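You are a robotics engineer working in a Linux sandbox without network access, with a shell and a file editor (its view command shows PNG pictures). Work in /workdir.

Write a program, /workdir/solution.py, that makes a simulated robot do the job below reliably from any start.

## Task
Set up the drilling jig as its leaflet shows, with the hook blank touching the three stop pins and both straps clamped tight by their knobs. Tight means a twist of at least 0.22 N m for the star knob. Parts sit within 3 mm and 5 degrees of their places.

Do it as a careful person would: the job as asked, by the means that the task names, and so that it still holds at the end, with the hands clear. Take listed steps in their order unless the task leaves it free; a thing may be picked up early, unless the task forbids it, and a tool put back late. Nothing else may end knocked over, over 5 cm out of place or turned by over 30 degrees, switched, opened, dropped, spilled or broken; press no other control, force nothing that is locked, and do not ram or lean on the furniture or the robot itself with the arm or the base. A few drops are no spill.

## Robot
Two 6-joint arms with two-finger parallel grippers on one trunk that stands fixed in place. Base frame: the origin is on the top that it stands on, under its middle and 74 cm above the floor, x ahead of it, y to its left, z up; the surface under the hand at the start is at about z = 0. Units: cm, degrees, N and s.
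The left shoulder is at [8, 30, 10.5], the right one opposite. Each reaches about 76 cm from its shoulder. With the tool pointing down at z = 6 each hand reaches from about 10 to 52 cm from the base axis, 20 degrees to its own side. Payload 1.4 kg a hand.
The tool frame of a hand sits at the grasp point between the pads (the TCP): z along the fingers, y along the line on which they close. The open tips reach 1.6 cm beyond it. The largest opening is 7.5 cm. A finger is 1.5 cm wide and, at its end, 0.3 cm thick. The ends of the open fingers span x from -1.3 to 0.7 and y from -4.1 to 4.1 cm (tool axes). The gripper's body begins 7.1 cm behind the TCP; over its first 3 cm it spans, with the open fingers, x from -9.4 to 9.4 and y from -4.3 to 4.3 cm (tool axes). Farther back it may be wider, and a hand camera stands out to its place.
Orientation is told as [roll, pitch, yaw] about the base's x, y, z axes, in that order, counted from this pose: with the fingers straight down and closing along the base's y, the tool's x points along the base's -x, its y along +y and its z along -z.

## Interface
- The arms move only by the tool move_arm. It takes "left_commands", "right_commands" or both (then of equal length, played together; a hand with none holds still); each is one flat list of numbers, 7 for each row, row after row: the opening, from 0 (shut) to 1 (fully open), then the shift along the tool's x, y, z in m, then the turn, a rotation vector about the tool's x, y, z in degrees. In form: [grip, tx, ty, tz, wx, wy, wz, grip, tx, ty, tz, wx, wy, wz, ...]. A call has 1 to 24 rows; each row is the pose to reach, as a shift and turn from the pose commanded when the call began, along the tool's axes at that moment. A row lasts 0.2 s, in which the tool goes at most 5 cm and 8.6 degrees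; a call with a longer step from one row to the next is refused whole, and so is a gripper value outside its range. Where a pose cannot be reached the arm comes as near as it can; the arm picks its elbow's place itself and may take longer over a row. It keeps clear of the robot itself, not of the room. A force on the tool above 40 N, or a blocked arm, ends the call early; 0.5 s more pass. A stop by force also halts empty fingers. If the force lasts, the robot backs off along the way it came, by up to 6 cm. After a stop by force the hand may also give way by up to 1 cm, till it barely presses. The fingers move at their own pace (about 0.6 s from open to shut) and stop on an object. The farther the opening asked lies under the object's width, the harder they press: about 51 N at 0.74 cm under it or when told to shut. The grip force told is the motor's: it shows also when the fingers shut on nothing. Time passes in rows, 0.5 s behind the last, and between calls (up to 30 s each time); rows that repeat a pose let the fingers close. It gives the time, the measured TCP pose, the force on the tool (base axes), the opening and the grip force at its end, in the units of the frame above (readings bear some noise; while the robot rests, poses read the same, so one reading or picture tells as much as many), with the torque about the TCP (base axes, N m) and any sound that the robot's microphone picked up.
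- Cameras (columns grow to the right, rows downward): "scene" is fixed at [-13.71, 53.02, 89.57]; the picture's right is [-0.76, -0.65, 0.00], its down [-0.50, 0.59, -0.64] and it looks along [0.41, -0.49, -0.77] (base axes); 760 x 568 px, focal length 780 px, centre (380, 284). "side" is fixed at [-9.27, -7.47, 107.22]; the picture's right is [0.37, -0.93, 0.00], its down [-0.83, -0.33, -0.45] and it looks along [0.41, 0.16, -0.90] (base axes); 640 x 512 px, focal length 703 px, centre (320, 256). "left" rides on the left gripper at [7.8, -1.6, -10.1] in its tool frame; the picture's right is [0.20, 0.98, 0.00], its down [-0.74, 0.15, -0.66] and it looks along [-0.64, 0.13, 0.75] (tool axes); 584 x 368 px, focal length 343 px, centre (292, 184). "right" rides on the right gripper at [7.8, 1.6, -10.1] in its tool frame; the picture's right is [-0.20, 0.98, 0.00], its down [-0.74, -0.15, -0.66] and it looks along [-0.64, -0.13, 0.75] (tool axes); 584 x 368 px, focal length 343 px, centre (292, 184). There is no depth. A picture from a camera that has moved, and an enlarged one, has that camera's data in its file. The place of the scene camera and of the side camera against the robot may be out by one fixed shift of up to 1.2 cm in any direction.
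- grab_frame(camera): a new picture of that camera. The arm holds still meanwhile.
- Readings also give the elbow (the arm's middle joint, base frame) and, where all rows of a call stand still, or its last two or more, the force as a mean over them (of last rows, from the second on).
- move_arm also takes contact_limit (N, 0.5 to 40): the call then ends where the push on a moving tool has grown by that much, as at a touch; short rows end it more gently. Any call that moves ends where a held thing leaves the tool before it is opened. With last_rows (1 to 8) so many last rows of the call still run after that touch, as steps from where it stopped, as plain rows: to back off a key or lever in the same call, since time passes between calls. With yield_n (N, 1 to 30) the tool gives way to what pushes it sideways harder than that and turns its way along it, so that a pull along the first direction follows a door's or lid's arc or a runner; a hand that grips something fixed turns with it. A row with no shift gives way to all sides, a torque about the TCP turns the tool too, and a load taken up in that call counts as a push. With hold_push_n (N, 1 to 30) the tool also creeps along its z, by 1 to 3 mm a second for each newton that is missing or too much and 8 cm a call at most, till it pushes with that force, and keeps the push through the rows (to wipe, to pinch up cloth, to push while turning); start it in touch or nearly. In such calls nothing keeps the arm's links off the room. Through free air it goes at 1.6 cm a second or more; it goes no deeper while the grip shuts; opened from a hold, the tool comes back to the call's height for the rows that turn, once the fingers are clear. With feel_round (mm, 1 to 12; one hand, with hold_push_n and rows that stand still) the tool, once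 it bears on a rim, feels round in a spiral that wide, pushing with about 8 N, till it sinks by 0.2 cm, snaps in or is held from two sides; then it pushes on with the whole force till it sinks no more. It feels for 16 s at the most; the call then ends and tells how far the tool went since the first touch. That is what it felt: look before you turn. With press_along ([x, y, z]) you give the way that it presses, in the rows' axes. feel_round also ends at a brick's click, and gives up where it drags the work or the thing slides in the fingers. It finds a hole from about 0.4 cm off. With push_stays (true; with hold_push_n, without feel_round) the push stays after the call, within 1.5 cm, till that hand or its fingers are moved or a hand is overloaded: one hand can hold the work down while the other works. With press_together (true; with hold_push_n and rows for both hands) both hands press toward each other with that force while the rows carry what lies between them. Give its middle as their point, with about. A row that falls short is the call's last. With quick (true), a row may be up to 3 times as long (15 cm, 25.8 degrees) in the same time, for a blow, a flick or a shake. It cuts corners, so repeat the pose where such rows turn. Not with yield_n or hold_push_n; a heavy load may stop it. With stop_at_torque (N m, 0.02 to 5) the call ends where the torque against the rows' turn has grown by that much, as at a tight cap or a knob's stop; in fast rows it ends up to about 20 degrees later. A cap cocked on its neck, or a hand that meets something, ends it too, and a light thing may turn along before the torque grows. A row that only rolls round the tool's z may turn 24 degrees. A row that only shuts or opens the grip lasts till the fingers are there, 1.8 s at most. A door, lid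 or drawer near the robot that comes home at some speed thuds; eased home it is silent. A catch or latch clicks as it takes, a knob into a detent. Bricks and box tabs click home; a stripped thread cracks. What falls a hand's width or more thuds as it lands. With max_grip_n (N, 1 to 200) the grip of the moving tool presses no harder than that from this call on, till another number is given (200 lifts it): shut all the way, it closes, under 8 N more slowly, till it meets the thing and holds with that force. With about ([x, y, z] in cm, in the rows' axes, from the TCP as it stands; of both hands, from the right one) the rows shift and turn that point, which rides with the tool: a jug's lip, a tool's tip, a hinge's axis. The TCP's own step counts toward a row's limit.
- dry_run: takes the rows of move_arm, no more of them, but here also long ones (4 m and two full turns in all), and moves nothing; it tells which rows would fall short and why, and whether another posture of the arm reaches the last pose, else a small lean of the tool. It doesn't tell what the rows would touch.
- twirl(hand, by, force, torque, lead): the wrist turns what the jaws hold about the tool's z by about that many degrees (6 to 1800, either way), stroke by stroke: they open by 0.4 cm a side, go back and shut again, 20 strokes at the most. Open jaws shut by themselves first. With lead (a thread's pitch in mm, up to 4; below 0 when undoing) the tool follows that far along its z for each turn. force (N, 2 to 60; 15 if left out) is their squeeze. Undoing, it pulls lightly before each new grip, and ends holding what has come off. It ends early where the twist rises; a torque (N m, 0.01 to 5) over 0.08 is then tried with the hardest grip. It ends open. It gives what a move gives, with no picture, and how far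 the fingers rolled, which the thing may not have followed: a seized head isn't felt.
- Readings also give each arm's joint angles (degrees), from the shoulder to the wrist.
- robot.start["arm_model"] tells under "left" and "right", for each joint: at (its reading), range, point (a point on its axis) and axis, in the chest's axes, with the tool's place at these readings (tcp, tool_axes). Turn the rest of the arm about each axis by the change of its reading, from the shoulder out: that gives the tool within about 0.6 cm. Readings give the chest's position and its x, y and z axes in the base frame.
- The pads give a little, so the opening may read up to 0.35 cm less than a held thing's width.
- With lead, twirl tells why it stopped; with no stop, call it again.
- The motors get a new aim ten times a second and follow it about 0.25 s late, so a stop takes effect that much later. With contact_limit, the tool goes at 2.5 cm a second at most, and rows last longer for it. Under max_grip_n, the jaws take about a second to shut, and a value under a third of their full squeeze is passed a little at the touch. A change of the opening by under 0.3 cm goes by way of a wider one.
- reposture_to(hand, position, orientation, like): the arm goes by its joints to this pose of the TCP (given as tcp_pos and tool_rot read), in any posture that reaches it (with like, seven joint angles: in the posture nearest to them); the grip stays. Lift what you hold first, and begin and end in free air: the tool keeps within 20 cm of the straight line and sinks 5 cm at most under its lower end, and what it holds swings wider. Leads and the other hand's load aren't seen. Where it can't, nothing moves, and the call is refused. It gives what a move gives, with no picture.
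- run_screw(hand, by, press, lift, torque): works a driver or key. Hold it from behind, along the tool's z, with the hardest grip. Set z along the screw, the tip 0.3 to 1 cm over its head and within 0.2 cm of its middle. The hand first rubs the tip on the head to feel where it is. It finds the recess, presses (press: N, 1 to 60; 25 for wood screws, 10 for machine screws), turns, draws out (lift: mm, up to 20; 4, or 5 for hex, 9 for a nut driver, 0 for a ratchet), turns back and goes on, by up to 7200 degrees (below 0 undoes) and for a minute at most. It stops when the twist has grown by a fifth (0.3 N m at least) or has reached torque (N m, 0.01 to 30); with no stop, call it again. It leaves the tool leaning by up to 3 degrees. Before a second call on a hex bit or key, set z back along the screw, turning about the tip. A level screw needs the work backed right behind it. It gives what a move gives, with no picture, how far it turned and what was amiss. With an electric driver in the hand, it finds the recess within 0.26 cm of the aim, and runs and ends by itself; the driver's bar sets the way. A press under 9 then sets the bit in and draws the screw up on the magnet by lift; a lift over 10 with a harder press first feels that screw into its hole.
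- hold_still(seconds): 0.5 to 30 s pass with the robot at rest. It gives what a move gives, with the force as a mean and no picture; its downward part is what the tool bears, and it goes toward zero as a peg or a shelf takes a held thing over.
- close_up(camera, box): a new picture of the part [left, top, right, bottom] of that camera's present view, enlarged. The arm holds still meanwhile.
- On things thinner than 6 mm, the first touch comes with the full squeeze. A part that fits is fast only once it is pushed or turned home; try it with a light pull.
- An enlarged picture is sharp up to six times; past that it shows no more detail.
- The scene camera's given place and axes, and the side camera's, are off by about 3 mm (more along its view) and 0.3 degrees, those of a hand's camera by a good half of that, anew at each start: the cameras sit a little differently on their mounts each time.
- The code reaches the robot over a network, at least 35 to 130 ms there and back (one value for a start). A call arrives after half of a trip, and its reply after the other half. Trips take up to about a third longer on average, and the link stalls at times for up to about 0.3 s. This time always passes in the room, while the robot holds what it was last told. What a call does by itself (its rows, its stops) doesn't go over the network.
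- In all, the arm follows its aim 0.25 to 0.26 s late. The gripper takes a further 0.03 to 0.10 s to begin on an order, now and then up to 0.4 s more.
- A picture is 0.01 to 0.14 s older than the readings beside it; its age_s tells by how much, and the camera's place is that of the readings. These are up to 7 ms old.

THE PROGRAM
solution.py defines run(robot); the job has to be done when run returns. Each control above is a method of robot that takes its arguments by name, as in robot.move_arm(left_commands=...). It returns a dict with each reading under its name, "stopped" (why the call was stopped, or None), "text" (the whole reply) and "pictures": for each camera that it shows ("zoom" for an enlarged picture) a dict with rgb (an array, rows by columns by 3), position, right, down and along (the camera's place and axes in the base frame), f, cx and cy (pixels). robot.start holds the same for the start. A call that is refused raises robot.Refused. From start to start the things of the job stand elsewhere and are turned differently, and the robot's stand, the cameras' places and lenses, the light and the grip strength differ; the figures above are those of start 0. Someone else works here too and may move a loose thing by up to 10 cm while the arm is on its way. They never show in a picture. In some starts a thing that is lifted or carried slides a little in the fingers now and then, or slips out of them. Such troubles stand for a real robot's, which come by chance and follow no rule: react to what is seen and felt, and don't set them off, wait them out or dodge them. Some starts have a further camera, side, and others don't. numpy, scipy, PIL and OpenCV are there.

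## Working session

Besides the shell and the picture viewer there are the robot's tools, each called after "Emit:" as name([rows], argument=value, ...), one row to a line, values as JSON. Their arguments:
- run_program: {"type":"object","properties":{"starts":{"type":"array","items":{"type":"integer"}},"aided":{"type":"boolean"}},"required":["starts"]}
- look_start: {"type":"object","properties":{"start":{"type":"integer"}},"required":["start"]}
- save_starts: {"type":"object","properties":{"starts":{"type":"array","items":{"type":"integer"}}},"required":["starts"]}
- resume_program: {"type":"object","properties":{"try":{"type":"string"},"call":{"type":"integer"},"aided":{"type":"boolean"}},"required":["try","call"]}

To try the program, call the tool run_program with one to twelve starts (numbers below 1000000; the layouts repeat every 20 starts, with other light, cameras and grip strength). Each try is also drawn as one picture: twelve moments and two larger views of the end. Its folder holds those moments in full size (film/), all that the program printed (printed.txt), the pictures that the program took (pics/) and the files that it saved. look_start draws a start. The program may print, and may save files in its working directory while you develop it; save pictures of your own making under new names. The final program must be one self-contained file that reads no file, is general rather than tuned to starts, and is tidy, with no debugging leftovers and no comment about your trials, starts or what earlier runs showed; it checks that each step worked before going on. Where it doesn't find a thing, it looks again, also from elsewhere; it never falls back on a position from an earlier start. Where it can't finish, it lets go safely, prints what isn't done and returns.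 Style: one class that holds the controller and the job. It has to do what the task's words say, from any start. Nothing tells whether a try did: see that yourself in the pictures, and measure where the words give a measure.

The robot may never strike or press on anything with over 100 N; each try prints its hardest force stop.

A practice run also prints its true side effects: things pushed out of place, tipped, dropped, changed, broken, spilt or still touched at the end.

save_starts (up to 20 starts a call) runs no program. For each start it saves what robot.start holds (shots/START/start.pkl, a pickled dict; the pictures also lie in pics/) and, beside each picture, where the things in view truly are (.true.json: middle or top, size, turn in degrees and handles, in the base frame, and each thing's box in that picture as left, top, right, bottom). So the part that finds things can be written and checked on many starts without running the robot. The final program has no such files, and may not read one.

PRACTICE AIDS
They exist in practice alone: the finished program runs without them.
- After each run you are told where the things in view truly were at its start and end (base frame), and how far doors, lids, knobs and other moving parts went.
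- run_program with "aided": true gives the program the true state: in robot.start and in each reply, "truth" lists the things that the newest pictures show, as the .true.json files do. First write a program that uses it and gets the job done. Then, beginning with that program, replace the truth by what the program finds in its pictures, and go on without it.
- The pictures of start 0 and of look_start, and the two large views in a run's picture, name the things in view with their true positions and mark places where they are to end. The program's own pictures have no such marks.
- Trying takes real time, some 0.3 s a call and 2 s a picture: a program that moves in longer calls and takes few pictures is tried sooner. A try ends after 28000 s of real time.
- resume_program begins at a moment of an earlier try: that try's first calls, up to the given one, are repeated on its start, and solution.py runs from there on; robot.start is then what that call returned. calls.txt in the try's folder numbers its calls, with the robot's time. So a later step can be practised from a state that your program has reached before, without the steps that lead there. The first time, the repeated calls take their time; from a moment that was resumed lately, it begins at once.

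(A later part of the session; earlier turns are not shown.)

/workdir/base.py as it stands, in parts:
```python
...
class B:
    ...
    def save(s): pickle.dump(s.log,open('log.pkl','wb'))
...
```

View /workdir/tmp/end_front.png

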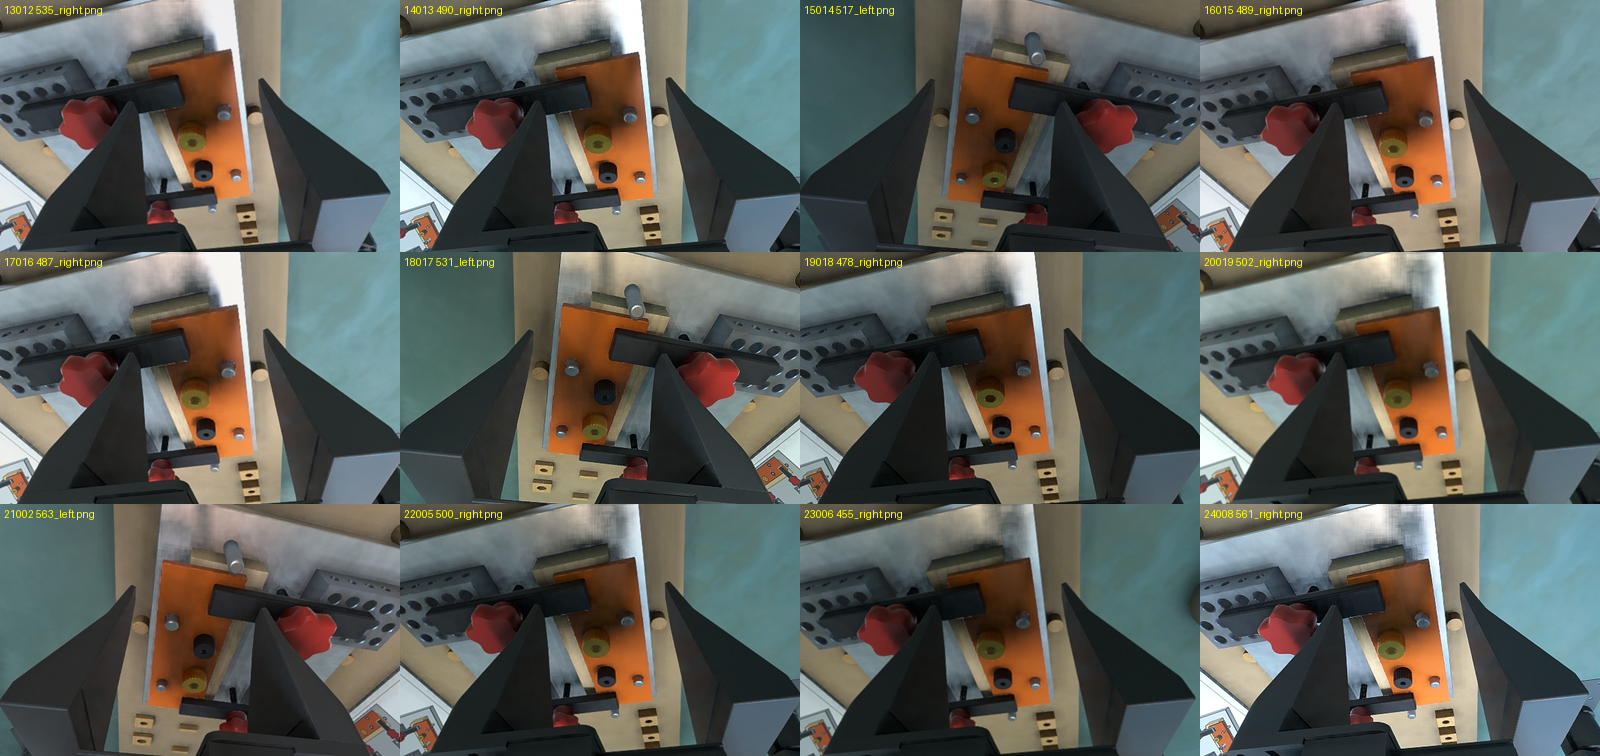

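View /workdir/tmp/end_scene.png

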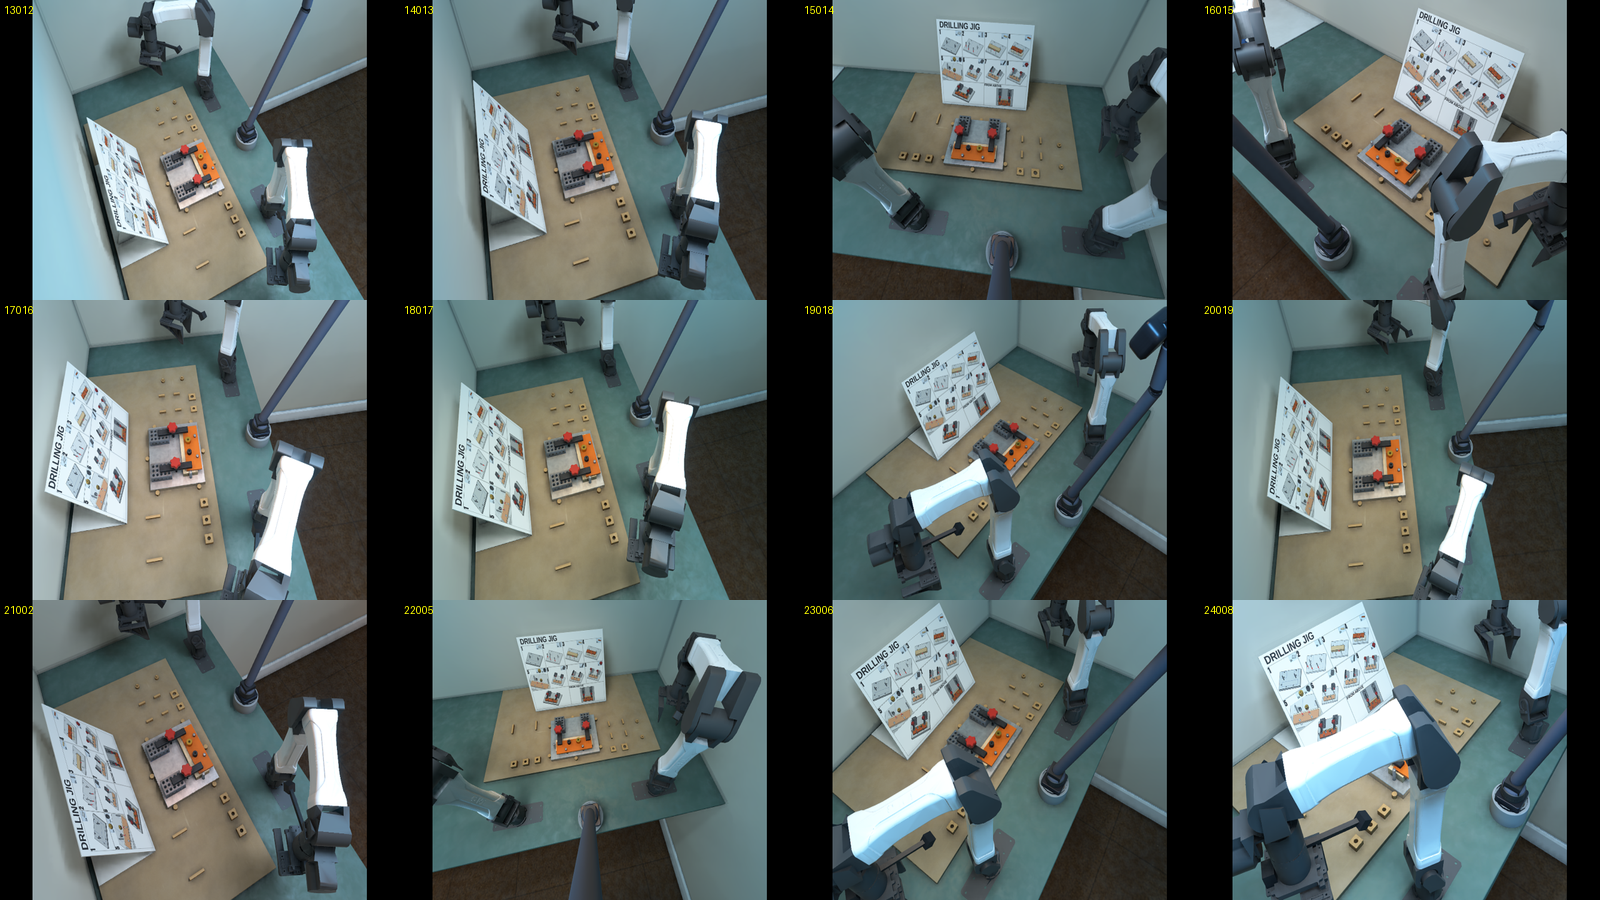

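Emit:
run_program(starts=[25000,26001,27003,28004,29007,30009,31010,32011], aided=false)

```text
start 25000: the program ran to its end; ended at 966 s after 455 calls; force stops 0; side effects: none; picture: runs/029_start25000/film.png
truly, at the start (base frame, cm): stop pin middle [26.0, 22.5, 3.5], turned -90.0 degrees; stop pin middle [26.0, 28.0, 3.5], turned -90.0 degrees; stop pin middle [26.0, 33.5, 3.5], turned -90.0 degrees; hook blank middle [34.5, 30.5, 2.2], turned -87.0 degrees; drilling template middle [44.5, 30.5, 2.5], turned -90.0 degrees; small drill bush middle [43.7, -13.4, 2.2], turned -9.0 degrees; large drill bush middle [17.8, 5.2, 1.0], turned -83.0 degrees; heel block middle [46.7, -20.4, 2.5], turned -56.0 degrees; clamp strap middle [31.8, -19.5, 2.7], turned 0.0 degrees; heel block middle [49.7, -30.7, 2.5], turned -140.0 degrees; clamp strap middle [38.6, -19.5, 2.7], turned 0.0 degrees; star knob middle [28.5, -31.5, 3.3], turned -90.0 degrees; star knob middle [37.5, -31.5, 3.3], turned -90.0 degrees; jig plate middle [34.7, 4.0, 4.4], turned -90.0 degrees; drilling jig project board middle [47.0, 4.0, 1.4], turned -90.0 degrees; drilling jig leaflet middle [63.2, 4.0, 14.5], turned -90.0 degrees
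truly, at the end (base frame, cm): stop pin middle [26.5, 8.0, 3.9], turned -122.0 degrees; stop pin middle [29.7, 13.6, 3.9], turned -123.0 degrees; stop pin middle [26.5, 0.0, 3.9], turned -167.0 degrees; hook blank middle [29.7, 4.0, 3.7], turned -90.0 degrees; drilling template middle [28.1, 4.1, 5.0], turned -90.0 degrees; small drill bush middle [29.3, 6.3, 5.7], turned 52.0 degrees; large drill bush middle [29.3, 1.9, 5.7], turned -67.0 degrees; heel block middle [40.5, -2.8, 4.1], turned -90.0 degrees; clamp strap middle [34.9, -2.7, 5.8], turned -90.0 degrees; heel block middle [40.4, 10.8, 4.1], turned 90.0 degrees; clamp strap middle [34.8, 10.7, 5.8], turned -90.0 degrees; star knob middle [34.9, 10.8, 7.6], turned 65.0 degrees; star knob middle [34.9, -2.8, 7.6], turned 13.0 degrees
The jig is set up.

start 26001: the program ran to its end; ended at 995 s after 503 calls; force stops 0; side effects: none; picture: runs/029_start26001/film.png
truly, at the start (base frame, cm): stop pin middle [26.0, 32.5, 3.5], turned -90.0 degrees; stop pin middle [26.0, 38.0, 3.5], turned -90.0 degrees; stop pin middle [26.0, 43.5, 3.5], turned -90.0 degrees; hook blank middle [34.5, 40.5, 2.2], turned -87.0 degrees; drilling template middle [44.5, 40.5, 2.5], turned -90.0 degrees; small drill bush middle [21.9, 6.6, 2.2], turned 155.0 degrees; large drill bush middle [41.7, -26.8, 2.2], turned -176.0 degrees; heel block middle [50.1, -18.4, 2.5], turned -58.0 degrees; clamp strap middle [31.8, -9.5, 2.7], turned 0.0 degrees; heel block middle [17.3, -4.5, 1.9], turned 40.0 degrees; clamp strap middle [38.6, -9.5, 2.7], turned 0.0 degrees; star knob middle [28.5, -21.5, 3.3], turned -90.0 degrees; star knob middle [37.5, -21.5, 3.3], turned -90.0 degrees; jig plate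 middle [34.8, 14.0, 4.4], turned -90.0 degrees; drilling jig project board middle [47.0, 14.0, 1.4], turned -90.0 degrees; drilling jig leaflet middle [63.2, 14.0, 14.5], turned -90.0 degrees
truly, at the end (base frame, cm): stop pin middle [26.5, 18.0, 3.9], turned -120.0 degrees; stop pin middle [29.8, 23.6, 3.9], turned -121.0 degrees; stop pin middle [26.5, 10.0, 3.9], turned -166.0 degrees; hook blank middle [29.7, 14.1, 3.7], turned 90.0 degrees; drilling template middle [28.2, 14.1, 5.0], turned -90.0 degrees; small drill bush middle [29.4, 16.3, 5.7], turned -101.0 degrees; large drill bush middle [29.4, 11.8, 5.7], turned -116.0 degrees; heel block middle [40.5, 20.8, 4.1], turned 90.0 degrees; clamp strap middle [34.8, 7.3, 5.8], turned 90.0 degrees; heel block middle [40.5, 7.2, 4.1], turned 90.0 degrees; clamp strap middle [34.9, 20.8, 5.8], turned 90.0 degrees; star knob middle [34.9, 20.8, 7.6], turned 75.0 degrees; star knob middle [34.9, 7.2, 7.6], turned 52.0 degrees; jig plate middle [34.7, 14.0, 4.4], turned -90.0 degrees
Trouble: the strap has slipped out of the fingers.
Trouble: the strap has slipped out of the fingers.
The jig is set up.

start 27003: the program ran to its end; ended at 1513 s after 635 calls; force stops 0; side effects: none; picture: runs/029_start27003/film.png
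truly, at the start (base frame, cm): stop pin middle [26.0, 32.5, 3.5], turned -90.0 degrees; stop pin middle [26.0, 38.0, 3.5], turned -90.0 degrees; stop pin middle [26.0, 43.5, 3.5], turned -90.0 degrees; hook blank middle [34.5, 40.5, 2.2], turned -87.0 degrees; drilling template middle [44.5, 40.5, 2.5], turned -90.0 degrees; small drill bush middle [25.1, -26.3, 2.2], turned -167.0 degrees; large drill bush middle [18.6, 17.1, 1.0], turned 168.0 degrees; heel block middle [47.0, -18.9, 2.5], turned 26.0 degrees; clamp strap middle [31.8, -9.5, 2.7], turned 0.0 degrees; heel block middle [21.8, -19.3, 2.5], turned 12.0 degrees; clamp strap middle [38.6, -9.5, 2.7], turned 0.0 degrees; star knob middle [28.5, -21.5, 3.3], turned -90.0 degrees; star knob middle [37.5, -21.5, 3.3], turned -90.0 degrees; jig plate middle [34.7, 14.0, 4.4], turned -90.0 degrees; drilling jig project board middle [47.0, 14.0, 1.4], turned -90.0 degrees; drilling jig leaflet middle [63.2, 14.0, 14.5], turned -90.0 degrees
truly, at the end (base frame, cm): stop pin middle [26.5, 18.0, 3.9], turned -136.0 degrees; stop pin middle [26.5, 10.0, 3.9], turned -163.0 degrees; stop pin middle [29.7, 23.6, 3.9], turned -149.0 degrees; hook blank middle [29.8, 14.1, 3.7], turned 90.0 degrees; drilling template middle [28.2, 14.0, 5.0], turned -90.0 degrees; small drill bush middle [29.4, 16.3, 5.7], turned 173.0 degrees; large drill bush middle [29.4, 11.8, 5.7], turned 152.0 degrees; heel block middle [40.6, 20.8, 4.1], turned -90.0 degrees; clamp strap middle [34.9, 7.3, 5.8], turned 90.0 degrees; heel block middle [40.5, 7.2, 4.1], turned 90.0 degrees; clamp strap middle [34.8, 20.8, 5.8], turned 90.0 degrees; star knob middle [34.9, 7.2, 7.6], turned 55.0 degrees; star knob middle [34.9, 20.8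, 7.6], turned 81.0 degrees; jig plate middle [34.8, 14.0, 4.4], turned -90.0 degrees
Trouble: the small bush has slipped out of the fingers.
Trouble: the knob has slipped out of the fingers.
Trouble: the knob is not where it was.
The jig is set up.

start 28004: the program ran to its end; ended at 987 s after 463 calls; force stops 0; side effects: none; picture: runs/029_start28004/film.png
truly, at the start (base frame, cm): stop pin middle [26.0, 22.5, 3.5], turned -90.0 degrees; stop pin middle [26.0, 28.0, 3.5], turned -90.0 degrees; stop pin middle [26.0, 33.5, 3.5], turned -90.0 degrees; hook blank middle [33.1, 38.6, 2.2], turned -88.0 degrees; drilling template middle [44.5, 30.5, 2.5], turned -90.0 degrees; small drill bush middle [40.2, -36.8, 2.2], turned 49.0 degrees; large drill bush middle [49.9, -33.5, 2.2], turned 161.0 degrees; heel block middle [57.8, -27.2, 2.5], turned 5.0 degrees; clamp strap middle [31.8, -19.5, 2.7], turned 0.0 degrees; heel block middle [46.5, -21.3, 2.5], turned 170.0 degrees; clamp strap middle [38.6, -19.5, 2.7], turned 0.0 degrees; star knob middle [28.5, -31.5, 3.3], turned -90.0 degrees; star knob middle [37.5, -31.5, 3.3], turned -90.0 degrees; jig plate middle [34.7, 4.0, 4.4], turned -90.0 degrees; drilling jig project board middle [47.0, 4.0, 1.4], turned -90.0 degrees; drilling jig leaflet middle [63.2, 4.0, 14.5], turned -90.0 degrees
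truly, at the end (base frame, cm): stop pin middle [26.5, 0.0, 3.9], turned -133.0 degrees; stop pin middle [29.8, 13.6, 3.9], turned -120.0 degrees; stop pin middle [26.5, 8.0, 3.9], turned -149.0 degrees; hook blank middle [29.7, 4.1, 3.7], turned 90.0 degrees; drilling template middle [28.2, 3.9, 5.0], turned -90.0 degrees; small drill bush middle [29.4, 6.2, 5.7], turned 115.0 degrees; large drill bush middle [29.4, 1.7, 5.7], turned 174.0 degrees; heel block middle [40.5, 10.8, 4.1], turned 90.0 degrees; clamp strap middle [34.8, -2.8, 5.8], turned -90.0 degrees; heel block middle [40.5, -2.8, 4.1], turned 90.0 degrees; clamp strap middle [34.8, 10.7, 5.8], turned -90.0 degrees; star knob middle [34.9, -2.8, 7.6], turned 22.0 degrees; star knob middle [34.9, 10.8, 7.6], turned 62.0 degrees
The jig is set up.

start 29007: the program ran to its end; ended at 980 s after 455 calls; force stops 0; side effects: none; picture: runs/029_start29007/film.png
truly, at the start (base frame, cm): stop pin middle [26.0, 22.5, 3.5], turned -90.0 degrees; stop pin middle [26.0, 28.0, 3.5], turned -90.0 degrees; stop pin middle [26.0, 33.5, 3.5], turned -90.0 degrees; hook blank middle [31.8, 35.1, 2.2], turned -91.0 degrees; drilling template middle [44.5, 30.5, 2.5], turned -90.0 degrees; small drill bush middle [54.6, -29.6, 2.2], turned -127.0 degrees; large drill bush middle [18.4, 8.4, 1.0], turned -95.0 degrees; heel block middle [18.3, -20.3, 2.0], turned 24.0 degrees; clamp strap middle [31.8, -19.5, 2.7], turned 0.0 degrees; heel block middle [48.3, -33.6, 2.5], turned -176.0 degrees; clamp strap middle [38.6, -19.5, 2.7], turned 0.0 degrees; star knob middle [28.5, -31.5, 3.3], turned -90.0 degrees; star knob middle [37.5, -31.5, 3.3], turned -90.0 degrees; jig plate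 middle [34.7, 4.0, 4.4], turned -90.0 degrees; drilling jig project board middle [47.0, 4.0, 1.4], turned -90.0 degrees; drilling jig leaflet middle [63.2, 4.0, 14.5], turned -90.0 degrees
truly, at the end (base frame, cm): stop pin middle [29.7, 13.6, 3.9], turned -104.0 degrees; stop pin middle [26.5, 8.0, 3.9], turned -135.0 degrees; stop pin middle [26.5, 0.0, 3.9], turned -166.0 degrees; hook blank middle [29.7, 4.0, 3.7], turned 90.0 degrees; drilling template middle [28.1, 4.0, 5.0], turned -90.0 degrees; small drill bush middle [29.3, 6.2, 5.7], turned -66.0 degrees; large drill bush middle [29.3, 1.8, 5.7], turned -125.0 degrees; heel block middle [40.5, -2.8, 4.1], turned -90.0 degrees; clamp strap middle [35.0, -2.9, 5.8], turned -90.0 degrees; heel block middle [40.5, 10.8, 4.1], turned 90.0 degrees; clamp strap middle [34.8, 10.7, 5.8], turned -90.0 degrees; star knob middle [34.9, 10.8, 7.6], turned 71.0 degrees; star knob middle [34.9, -2.8, 7.6], turned 4.0 degrees
The jig is set up.

start 30009: the program ran to its end; ended at 979 s after 455 calls; force stops 0; side effects: none; picture: runs/029_start30009/film.png
truly, at the start (base frame, cm): stop pin middle [26.0, 27.5, 3.5], turned -90.0 degrees; stop pin middle [26.0, 33.0, 3.5], turned -90.0 degrees; stop pin middle [26.0, 38.5, 3.5], turned -90.0 degrees; hook blank middle [33.1, 42.1, 2.2], turned 96.0 degrees; drilling template middle [44.5, 35.5, 2.5], turned -90.0 degrees; small drill bush middle [15.6, -10.2, 1.0], turned 110.0 degrees; large drill bush middle [33.6, -32.1, 2.2], turned -112.0 degrees; heel block middle [46.3, -10.4, 2.5], turned 128.0 degrees; clamp strap middle [31.8, -14.5, 2.7], turned 0.0 degrees; heel block middle [48.6, -26.9, 2.5], turned 45.0 degrees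; clamp strap middle [38.6, -14.5, 2.7], turned 0.0 degrees; star knob middle [28.5, -26.5, 3.3], turned -90.0 degrees; star knob middle [37.5, -26.5, 3.3], turned -90.0 degrees; jig plate middle [34.7, 9.0, 4.4], turned -90.0 degrees; drilling jig project board middle [47.0, 9.0, 1.4], turned -90.0 degrees; drilling jig leaflet middle [63.2, 9.0, 14.5], turned -90.0 degrees
truly, at the end (base frame, cm): stop pin middle [26.5, 13.0, 3.9], turned -135.0 degrees; stop pin middle [29.8, 18.5, 3.9], turned -136.0 degrees; stop pin middle [26.5, 5.0, 3.9], turned -168.0 degrees; hook blank middle [29.8, 9.0, 3.7], turned -90.0 degrees; drilling template middle [28.2, 9.1, 5.0], turned -89.0 degrees; small drill bush middle [29.3, 11.4, 5.7], turned 140.0 degrees; large drill bush middle [29.5, 6.8, 5.7], turned -53.0 degrees; heel block middle [40.5, 2.2, 4.1], turned 90.0 degrees; clamp strap middle [34.9, 2.1, 5.8], turned -90.0 degrees; heel block middle [40.5, 15.8, 4.1], turned -90.0 degrees; clamp strap middle [34.8, 15.8, 5.8], turned 90.0 degrees; star knob middle [34.9, 2.2, 7.6], turned 53.0 degrees; star knob middle [34.9, 15.8, 7.6], turned 73.0 degrees; jig plate middle [34.7, 9.0, 4.4], turned -90.0 degrees
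The jig is set up.

start 31010: the program ran to its end; ended at 920 s after 426 calls; force stops 0; side effects: none; picture: runs/029_start31010/film.png
truly, at the start (base frame, cm): stop pin middle [26.0, 2.5, 3.5], turned -90.0 degrees; stop pin middle [26.0, 8.0, 3.5], turned -90.0 degrees; stop pin middle [26.0, 13.5, 3.5], turned -90.0 degrees; hook blank middle [36.2, 9.7, 2.2], turned -86.0 degrees; drilling template middle [44.5, 10.5, 2.5], turned -90.0 degrees; small drill bush middle [30.5, -30.9, 2.2], turned 57.0 degrees; large drill bush middle [21.7, -58.8, 2.2], turned -165.0 degrees; heel block middle [47.4, -38.8, 2.5], turned 104.0 degrees; clamp strap middle [31.8, -39.5, 2.7], turned 0.0 degrees; heel block middle [55.4, -51.0, 2.5], turned -133.0 degrees; clamp strap middle [38.6, -39.5, 2.7], turned 0.0 degrees; star knob middle [28.5, -51.5, 3.3], turned -90.0 degrees; star knob middle [37.5, -51.5, 3.3], turned -90.0 degrees
truly, at the end (base frame, cm): stop pin middle [26.5, -20.0, 3.9], turned -124.0 degrees; stop pin middle [26.5, -12.0, 3.9], turned -91.0 degrees; stop pin middle [29.8, -6.4, 3.9], turned -104.0 degrees; hook blank middle [29.8, -15.9, 3.7], turned -90.0 degrees; drilling template middle [28.1, -16.0, 5.0], turned -90.0 degrees; small drill bush middle [29.3, -13.8, 5.7], turned 42.0 degrees; large drill bush middle [29.3, -18.3, 5.7], turned -77.0 degrees; heel block middle [40.5, -22.8, 4.1], turned 90.0 degrees; clamp strap middle [34.8, -22.8, 5.8], turned 90.0 degrees; heel block middle [40.6, -9.2, 4.1], turned -90.0 degrees; clamp strap middle [34.8, -9.3, 5.8], turned 90.0 degrees; star knob middle [34.9, -22.8, 7.6], turned 48.0 degrees; star knob middle [34.9, -9.2, 7.6], turned 68.0 degrees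; jig plate middle [34.8, -16.0, 4.4], turned -90.0 degrees
Trouble: the large bush is not where it was.
Trouble: the block has slipped out of the fingers.
Trouble: the block is not where it was.
The jig is set up.

start 32011: the program ran to its end; ended at 1021 s after 461 calls; force stops 0; side effects: none; picture: runs/029_start32011/film.png
truly, at the start (base frame, cm): stop pin middle [26.0, 22.5, 3.5], turned -90.0 degrees; stop pin middle [26.0, 28.0, 3.5], turned -90.0 degrees; stop pin middle [26.0, 33.5, 3.5], turned -90.0 degrees; hook blank middle [34.2, 38.7, 2.2], turned 97.0 degrees; drilling template middle [44.5, 30.5, 2.5], turned -90.0 degrees; small drill bush middle [19.9, -25.9, 1.0], turned 85.0 degrees; large drill bush middle [18.6, 7.1, 1.0], turned 131.0 degrees; heel block middle [36.0, -41.1, 2.0], turned 99.0 degrees; clamp strap middle [31.8, -19.5, 2.7], turned 0.0 degrees; heel block middle [51.8, -28.1, 2.5], turned -178.0 degrees; clamp strap middle [38.6, -19.5, 2.7], turned 0.0 degrees; star knob middle [28.5, -31.5, 3.3], turned -90.0 degrees; star knob middle [37.5, -31.5, 3.3], turned -90.0 degrees; jig plate middle [34.7, 4.0, 4.4], turned -90.0 degrees; drilling jig project board middle [47.0, 4.0, 1.4], turned -90.0 degrees; drilling jig leaflet middle [63.2, 4.0, 14.5], turned -90.0 degrees
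truly, at the end (base frame, cm): stop pin middle [29.7, 13.6, 3.9], turned -123.0 degrees; stop pin middle [26.5, 8.0, 3.9], turned -149.0 degrees; hook blank middle [29.8, 4.1, 3.7], turned -90.0 degrees; drilling template middle [28.3, 4.0, 5.0], turned -90.0 degrees; small drill bush middle [29.5, 6.3, 5.7], turned -125.0 degrees; large drill bush middle [29.5, 1.8, 5.7], turned 102.0 degrees; heel block middle [40.5, -2.8, 4.1], turned 90.0 degrees; clamp strap middle [34.9, -2.7, 5.8], turned -90.0 degrees; heel block middle [40.5, 10.8, 4.1], turned -90.0 degrees; clamp strap middle [34.9, 10.7, 5.8], turned -90.0 degrees; star knob middle [34.9, 10.8, 7.6], turned 65.0 degrees; star knob middle [34.9, -2.8, 7.6], turned 17.0 degrees
The jig is set up.
```

```bash
cd /workdir && md5sum solution.py old/solution_028.py && python3 - <<'EOF'
import glob,os
from PIL import Image,ImageDraw
ds=sorted(glob.glob('runs/029_start*'))
W,H=400,252
out=Image.new('RGB',(W*4,H*4))
for i,d in enumerate(ds):
    ps=sorted(glob.glob(d+'/pics/*.png'))
    for k,p in enumerate(ps[-2:]):
        im=Image.open(p).convert('RGB').resize((W,H),Image.LANCZOS); ImageDraw.Draw(im).text((4,4),d[14:]+' '+os.path.basename(p),fill='yellow')
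        out.paste(im,(i%4*W,(i//4*2+k)*H))
out.save('tmp/end_front.png')
EOF
```

```text
891588ae341da0e7d73e5cd3b2adcd49  solution.py
891588ae341da0e7d73e5cd3b2adcd49  old/solution_028.py
```

View /workdir/tmp/end_front.png

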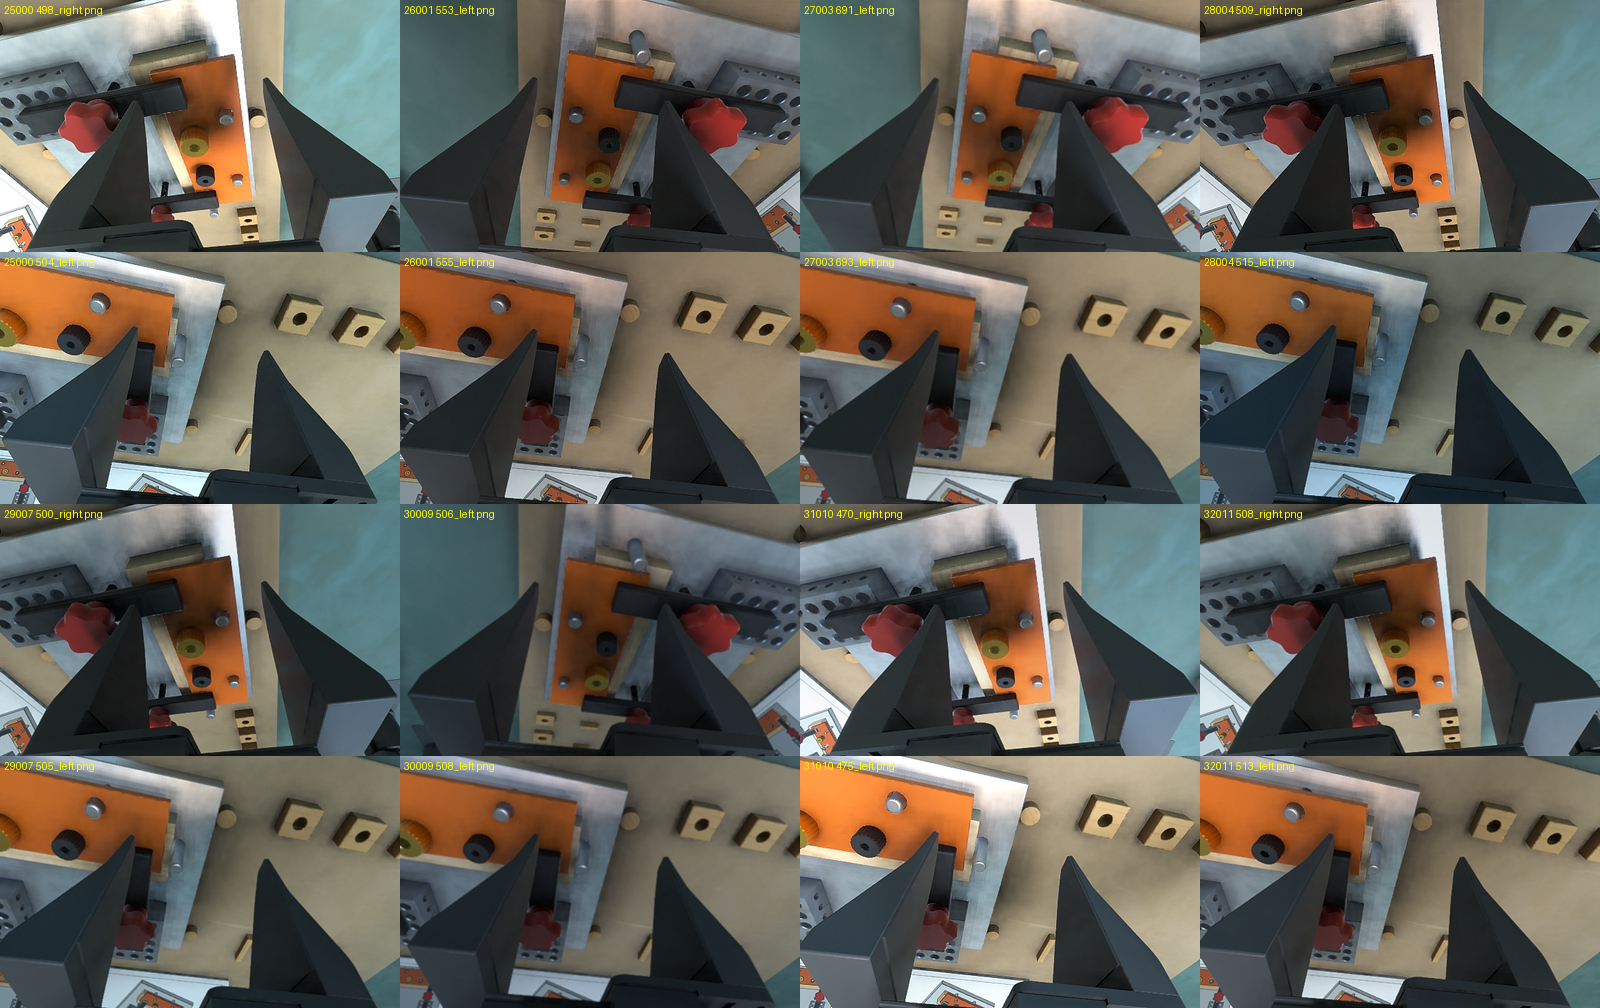

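View /workdir/runs/029_start32011/film.png

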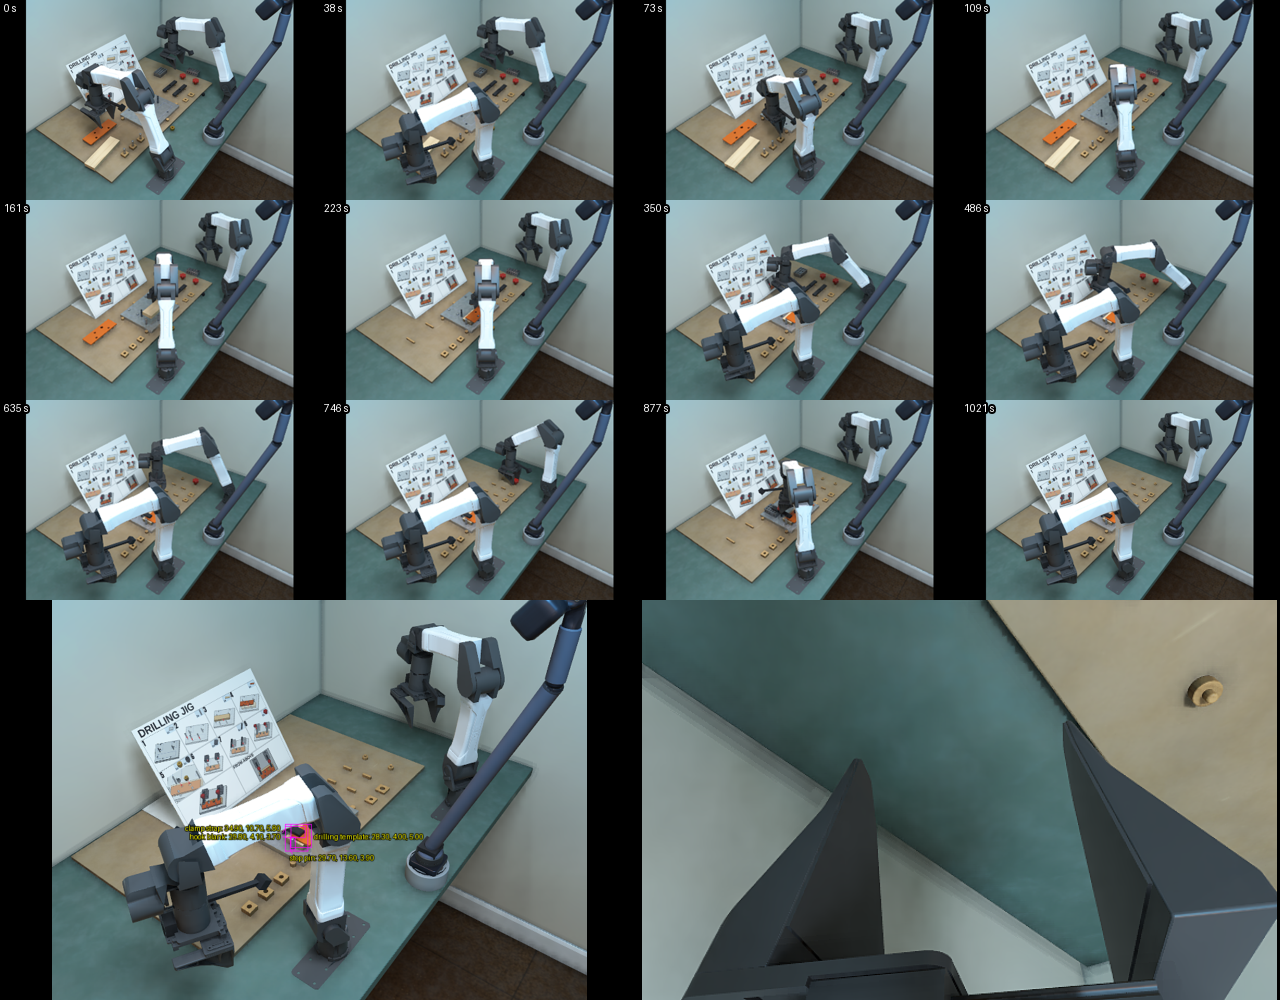

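View /workdir/runs/029_start27003/film.png

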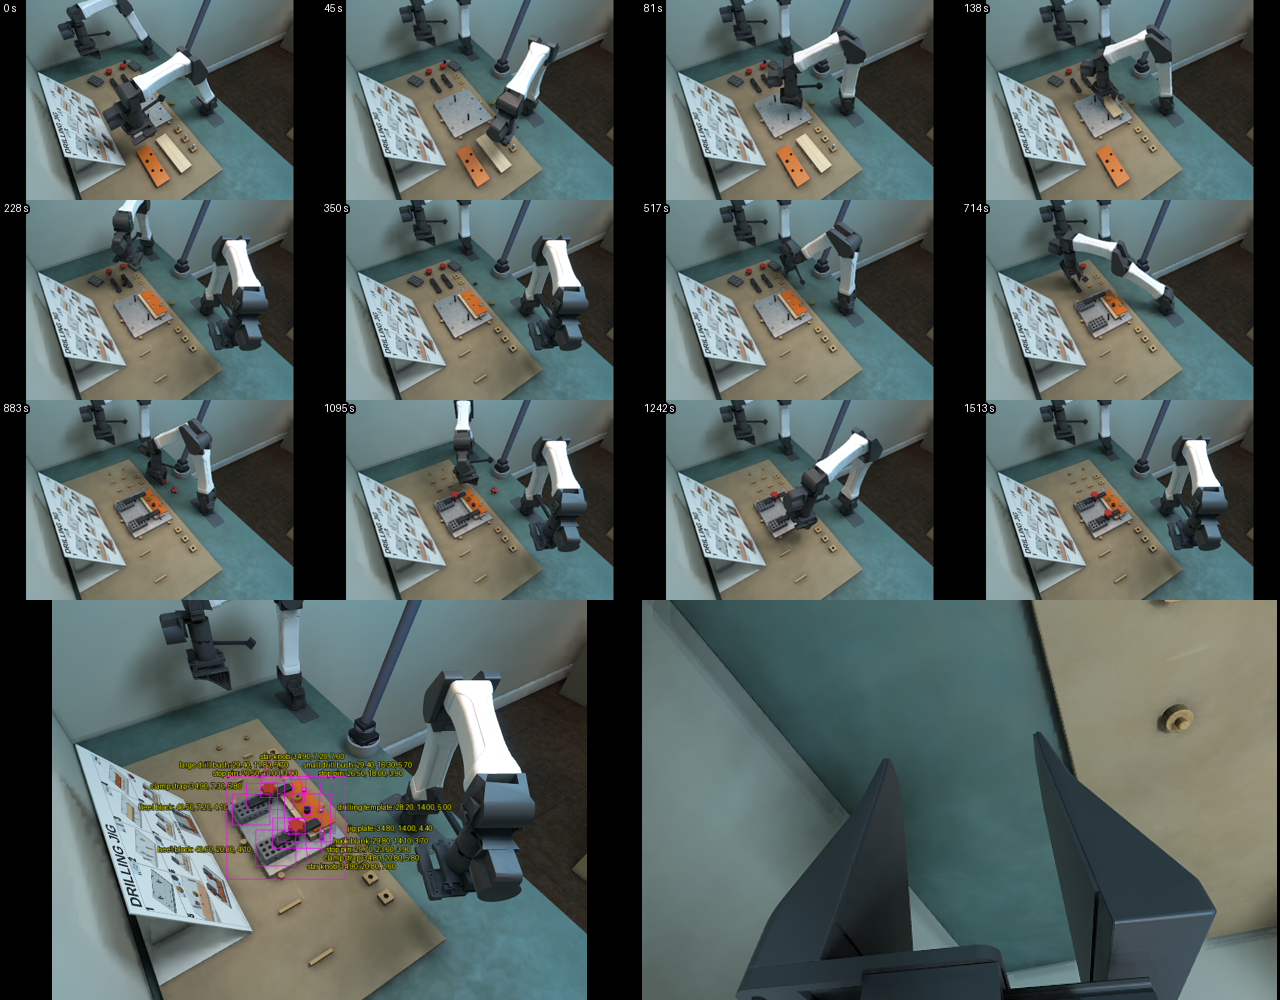

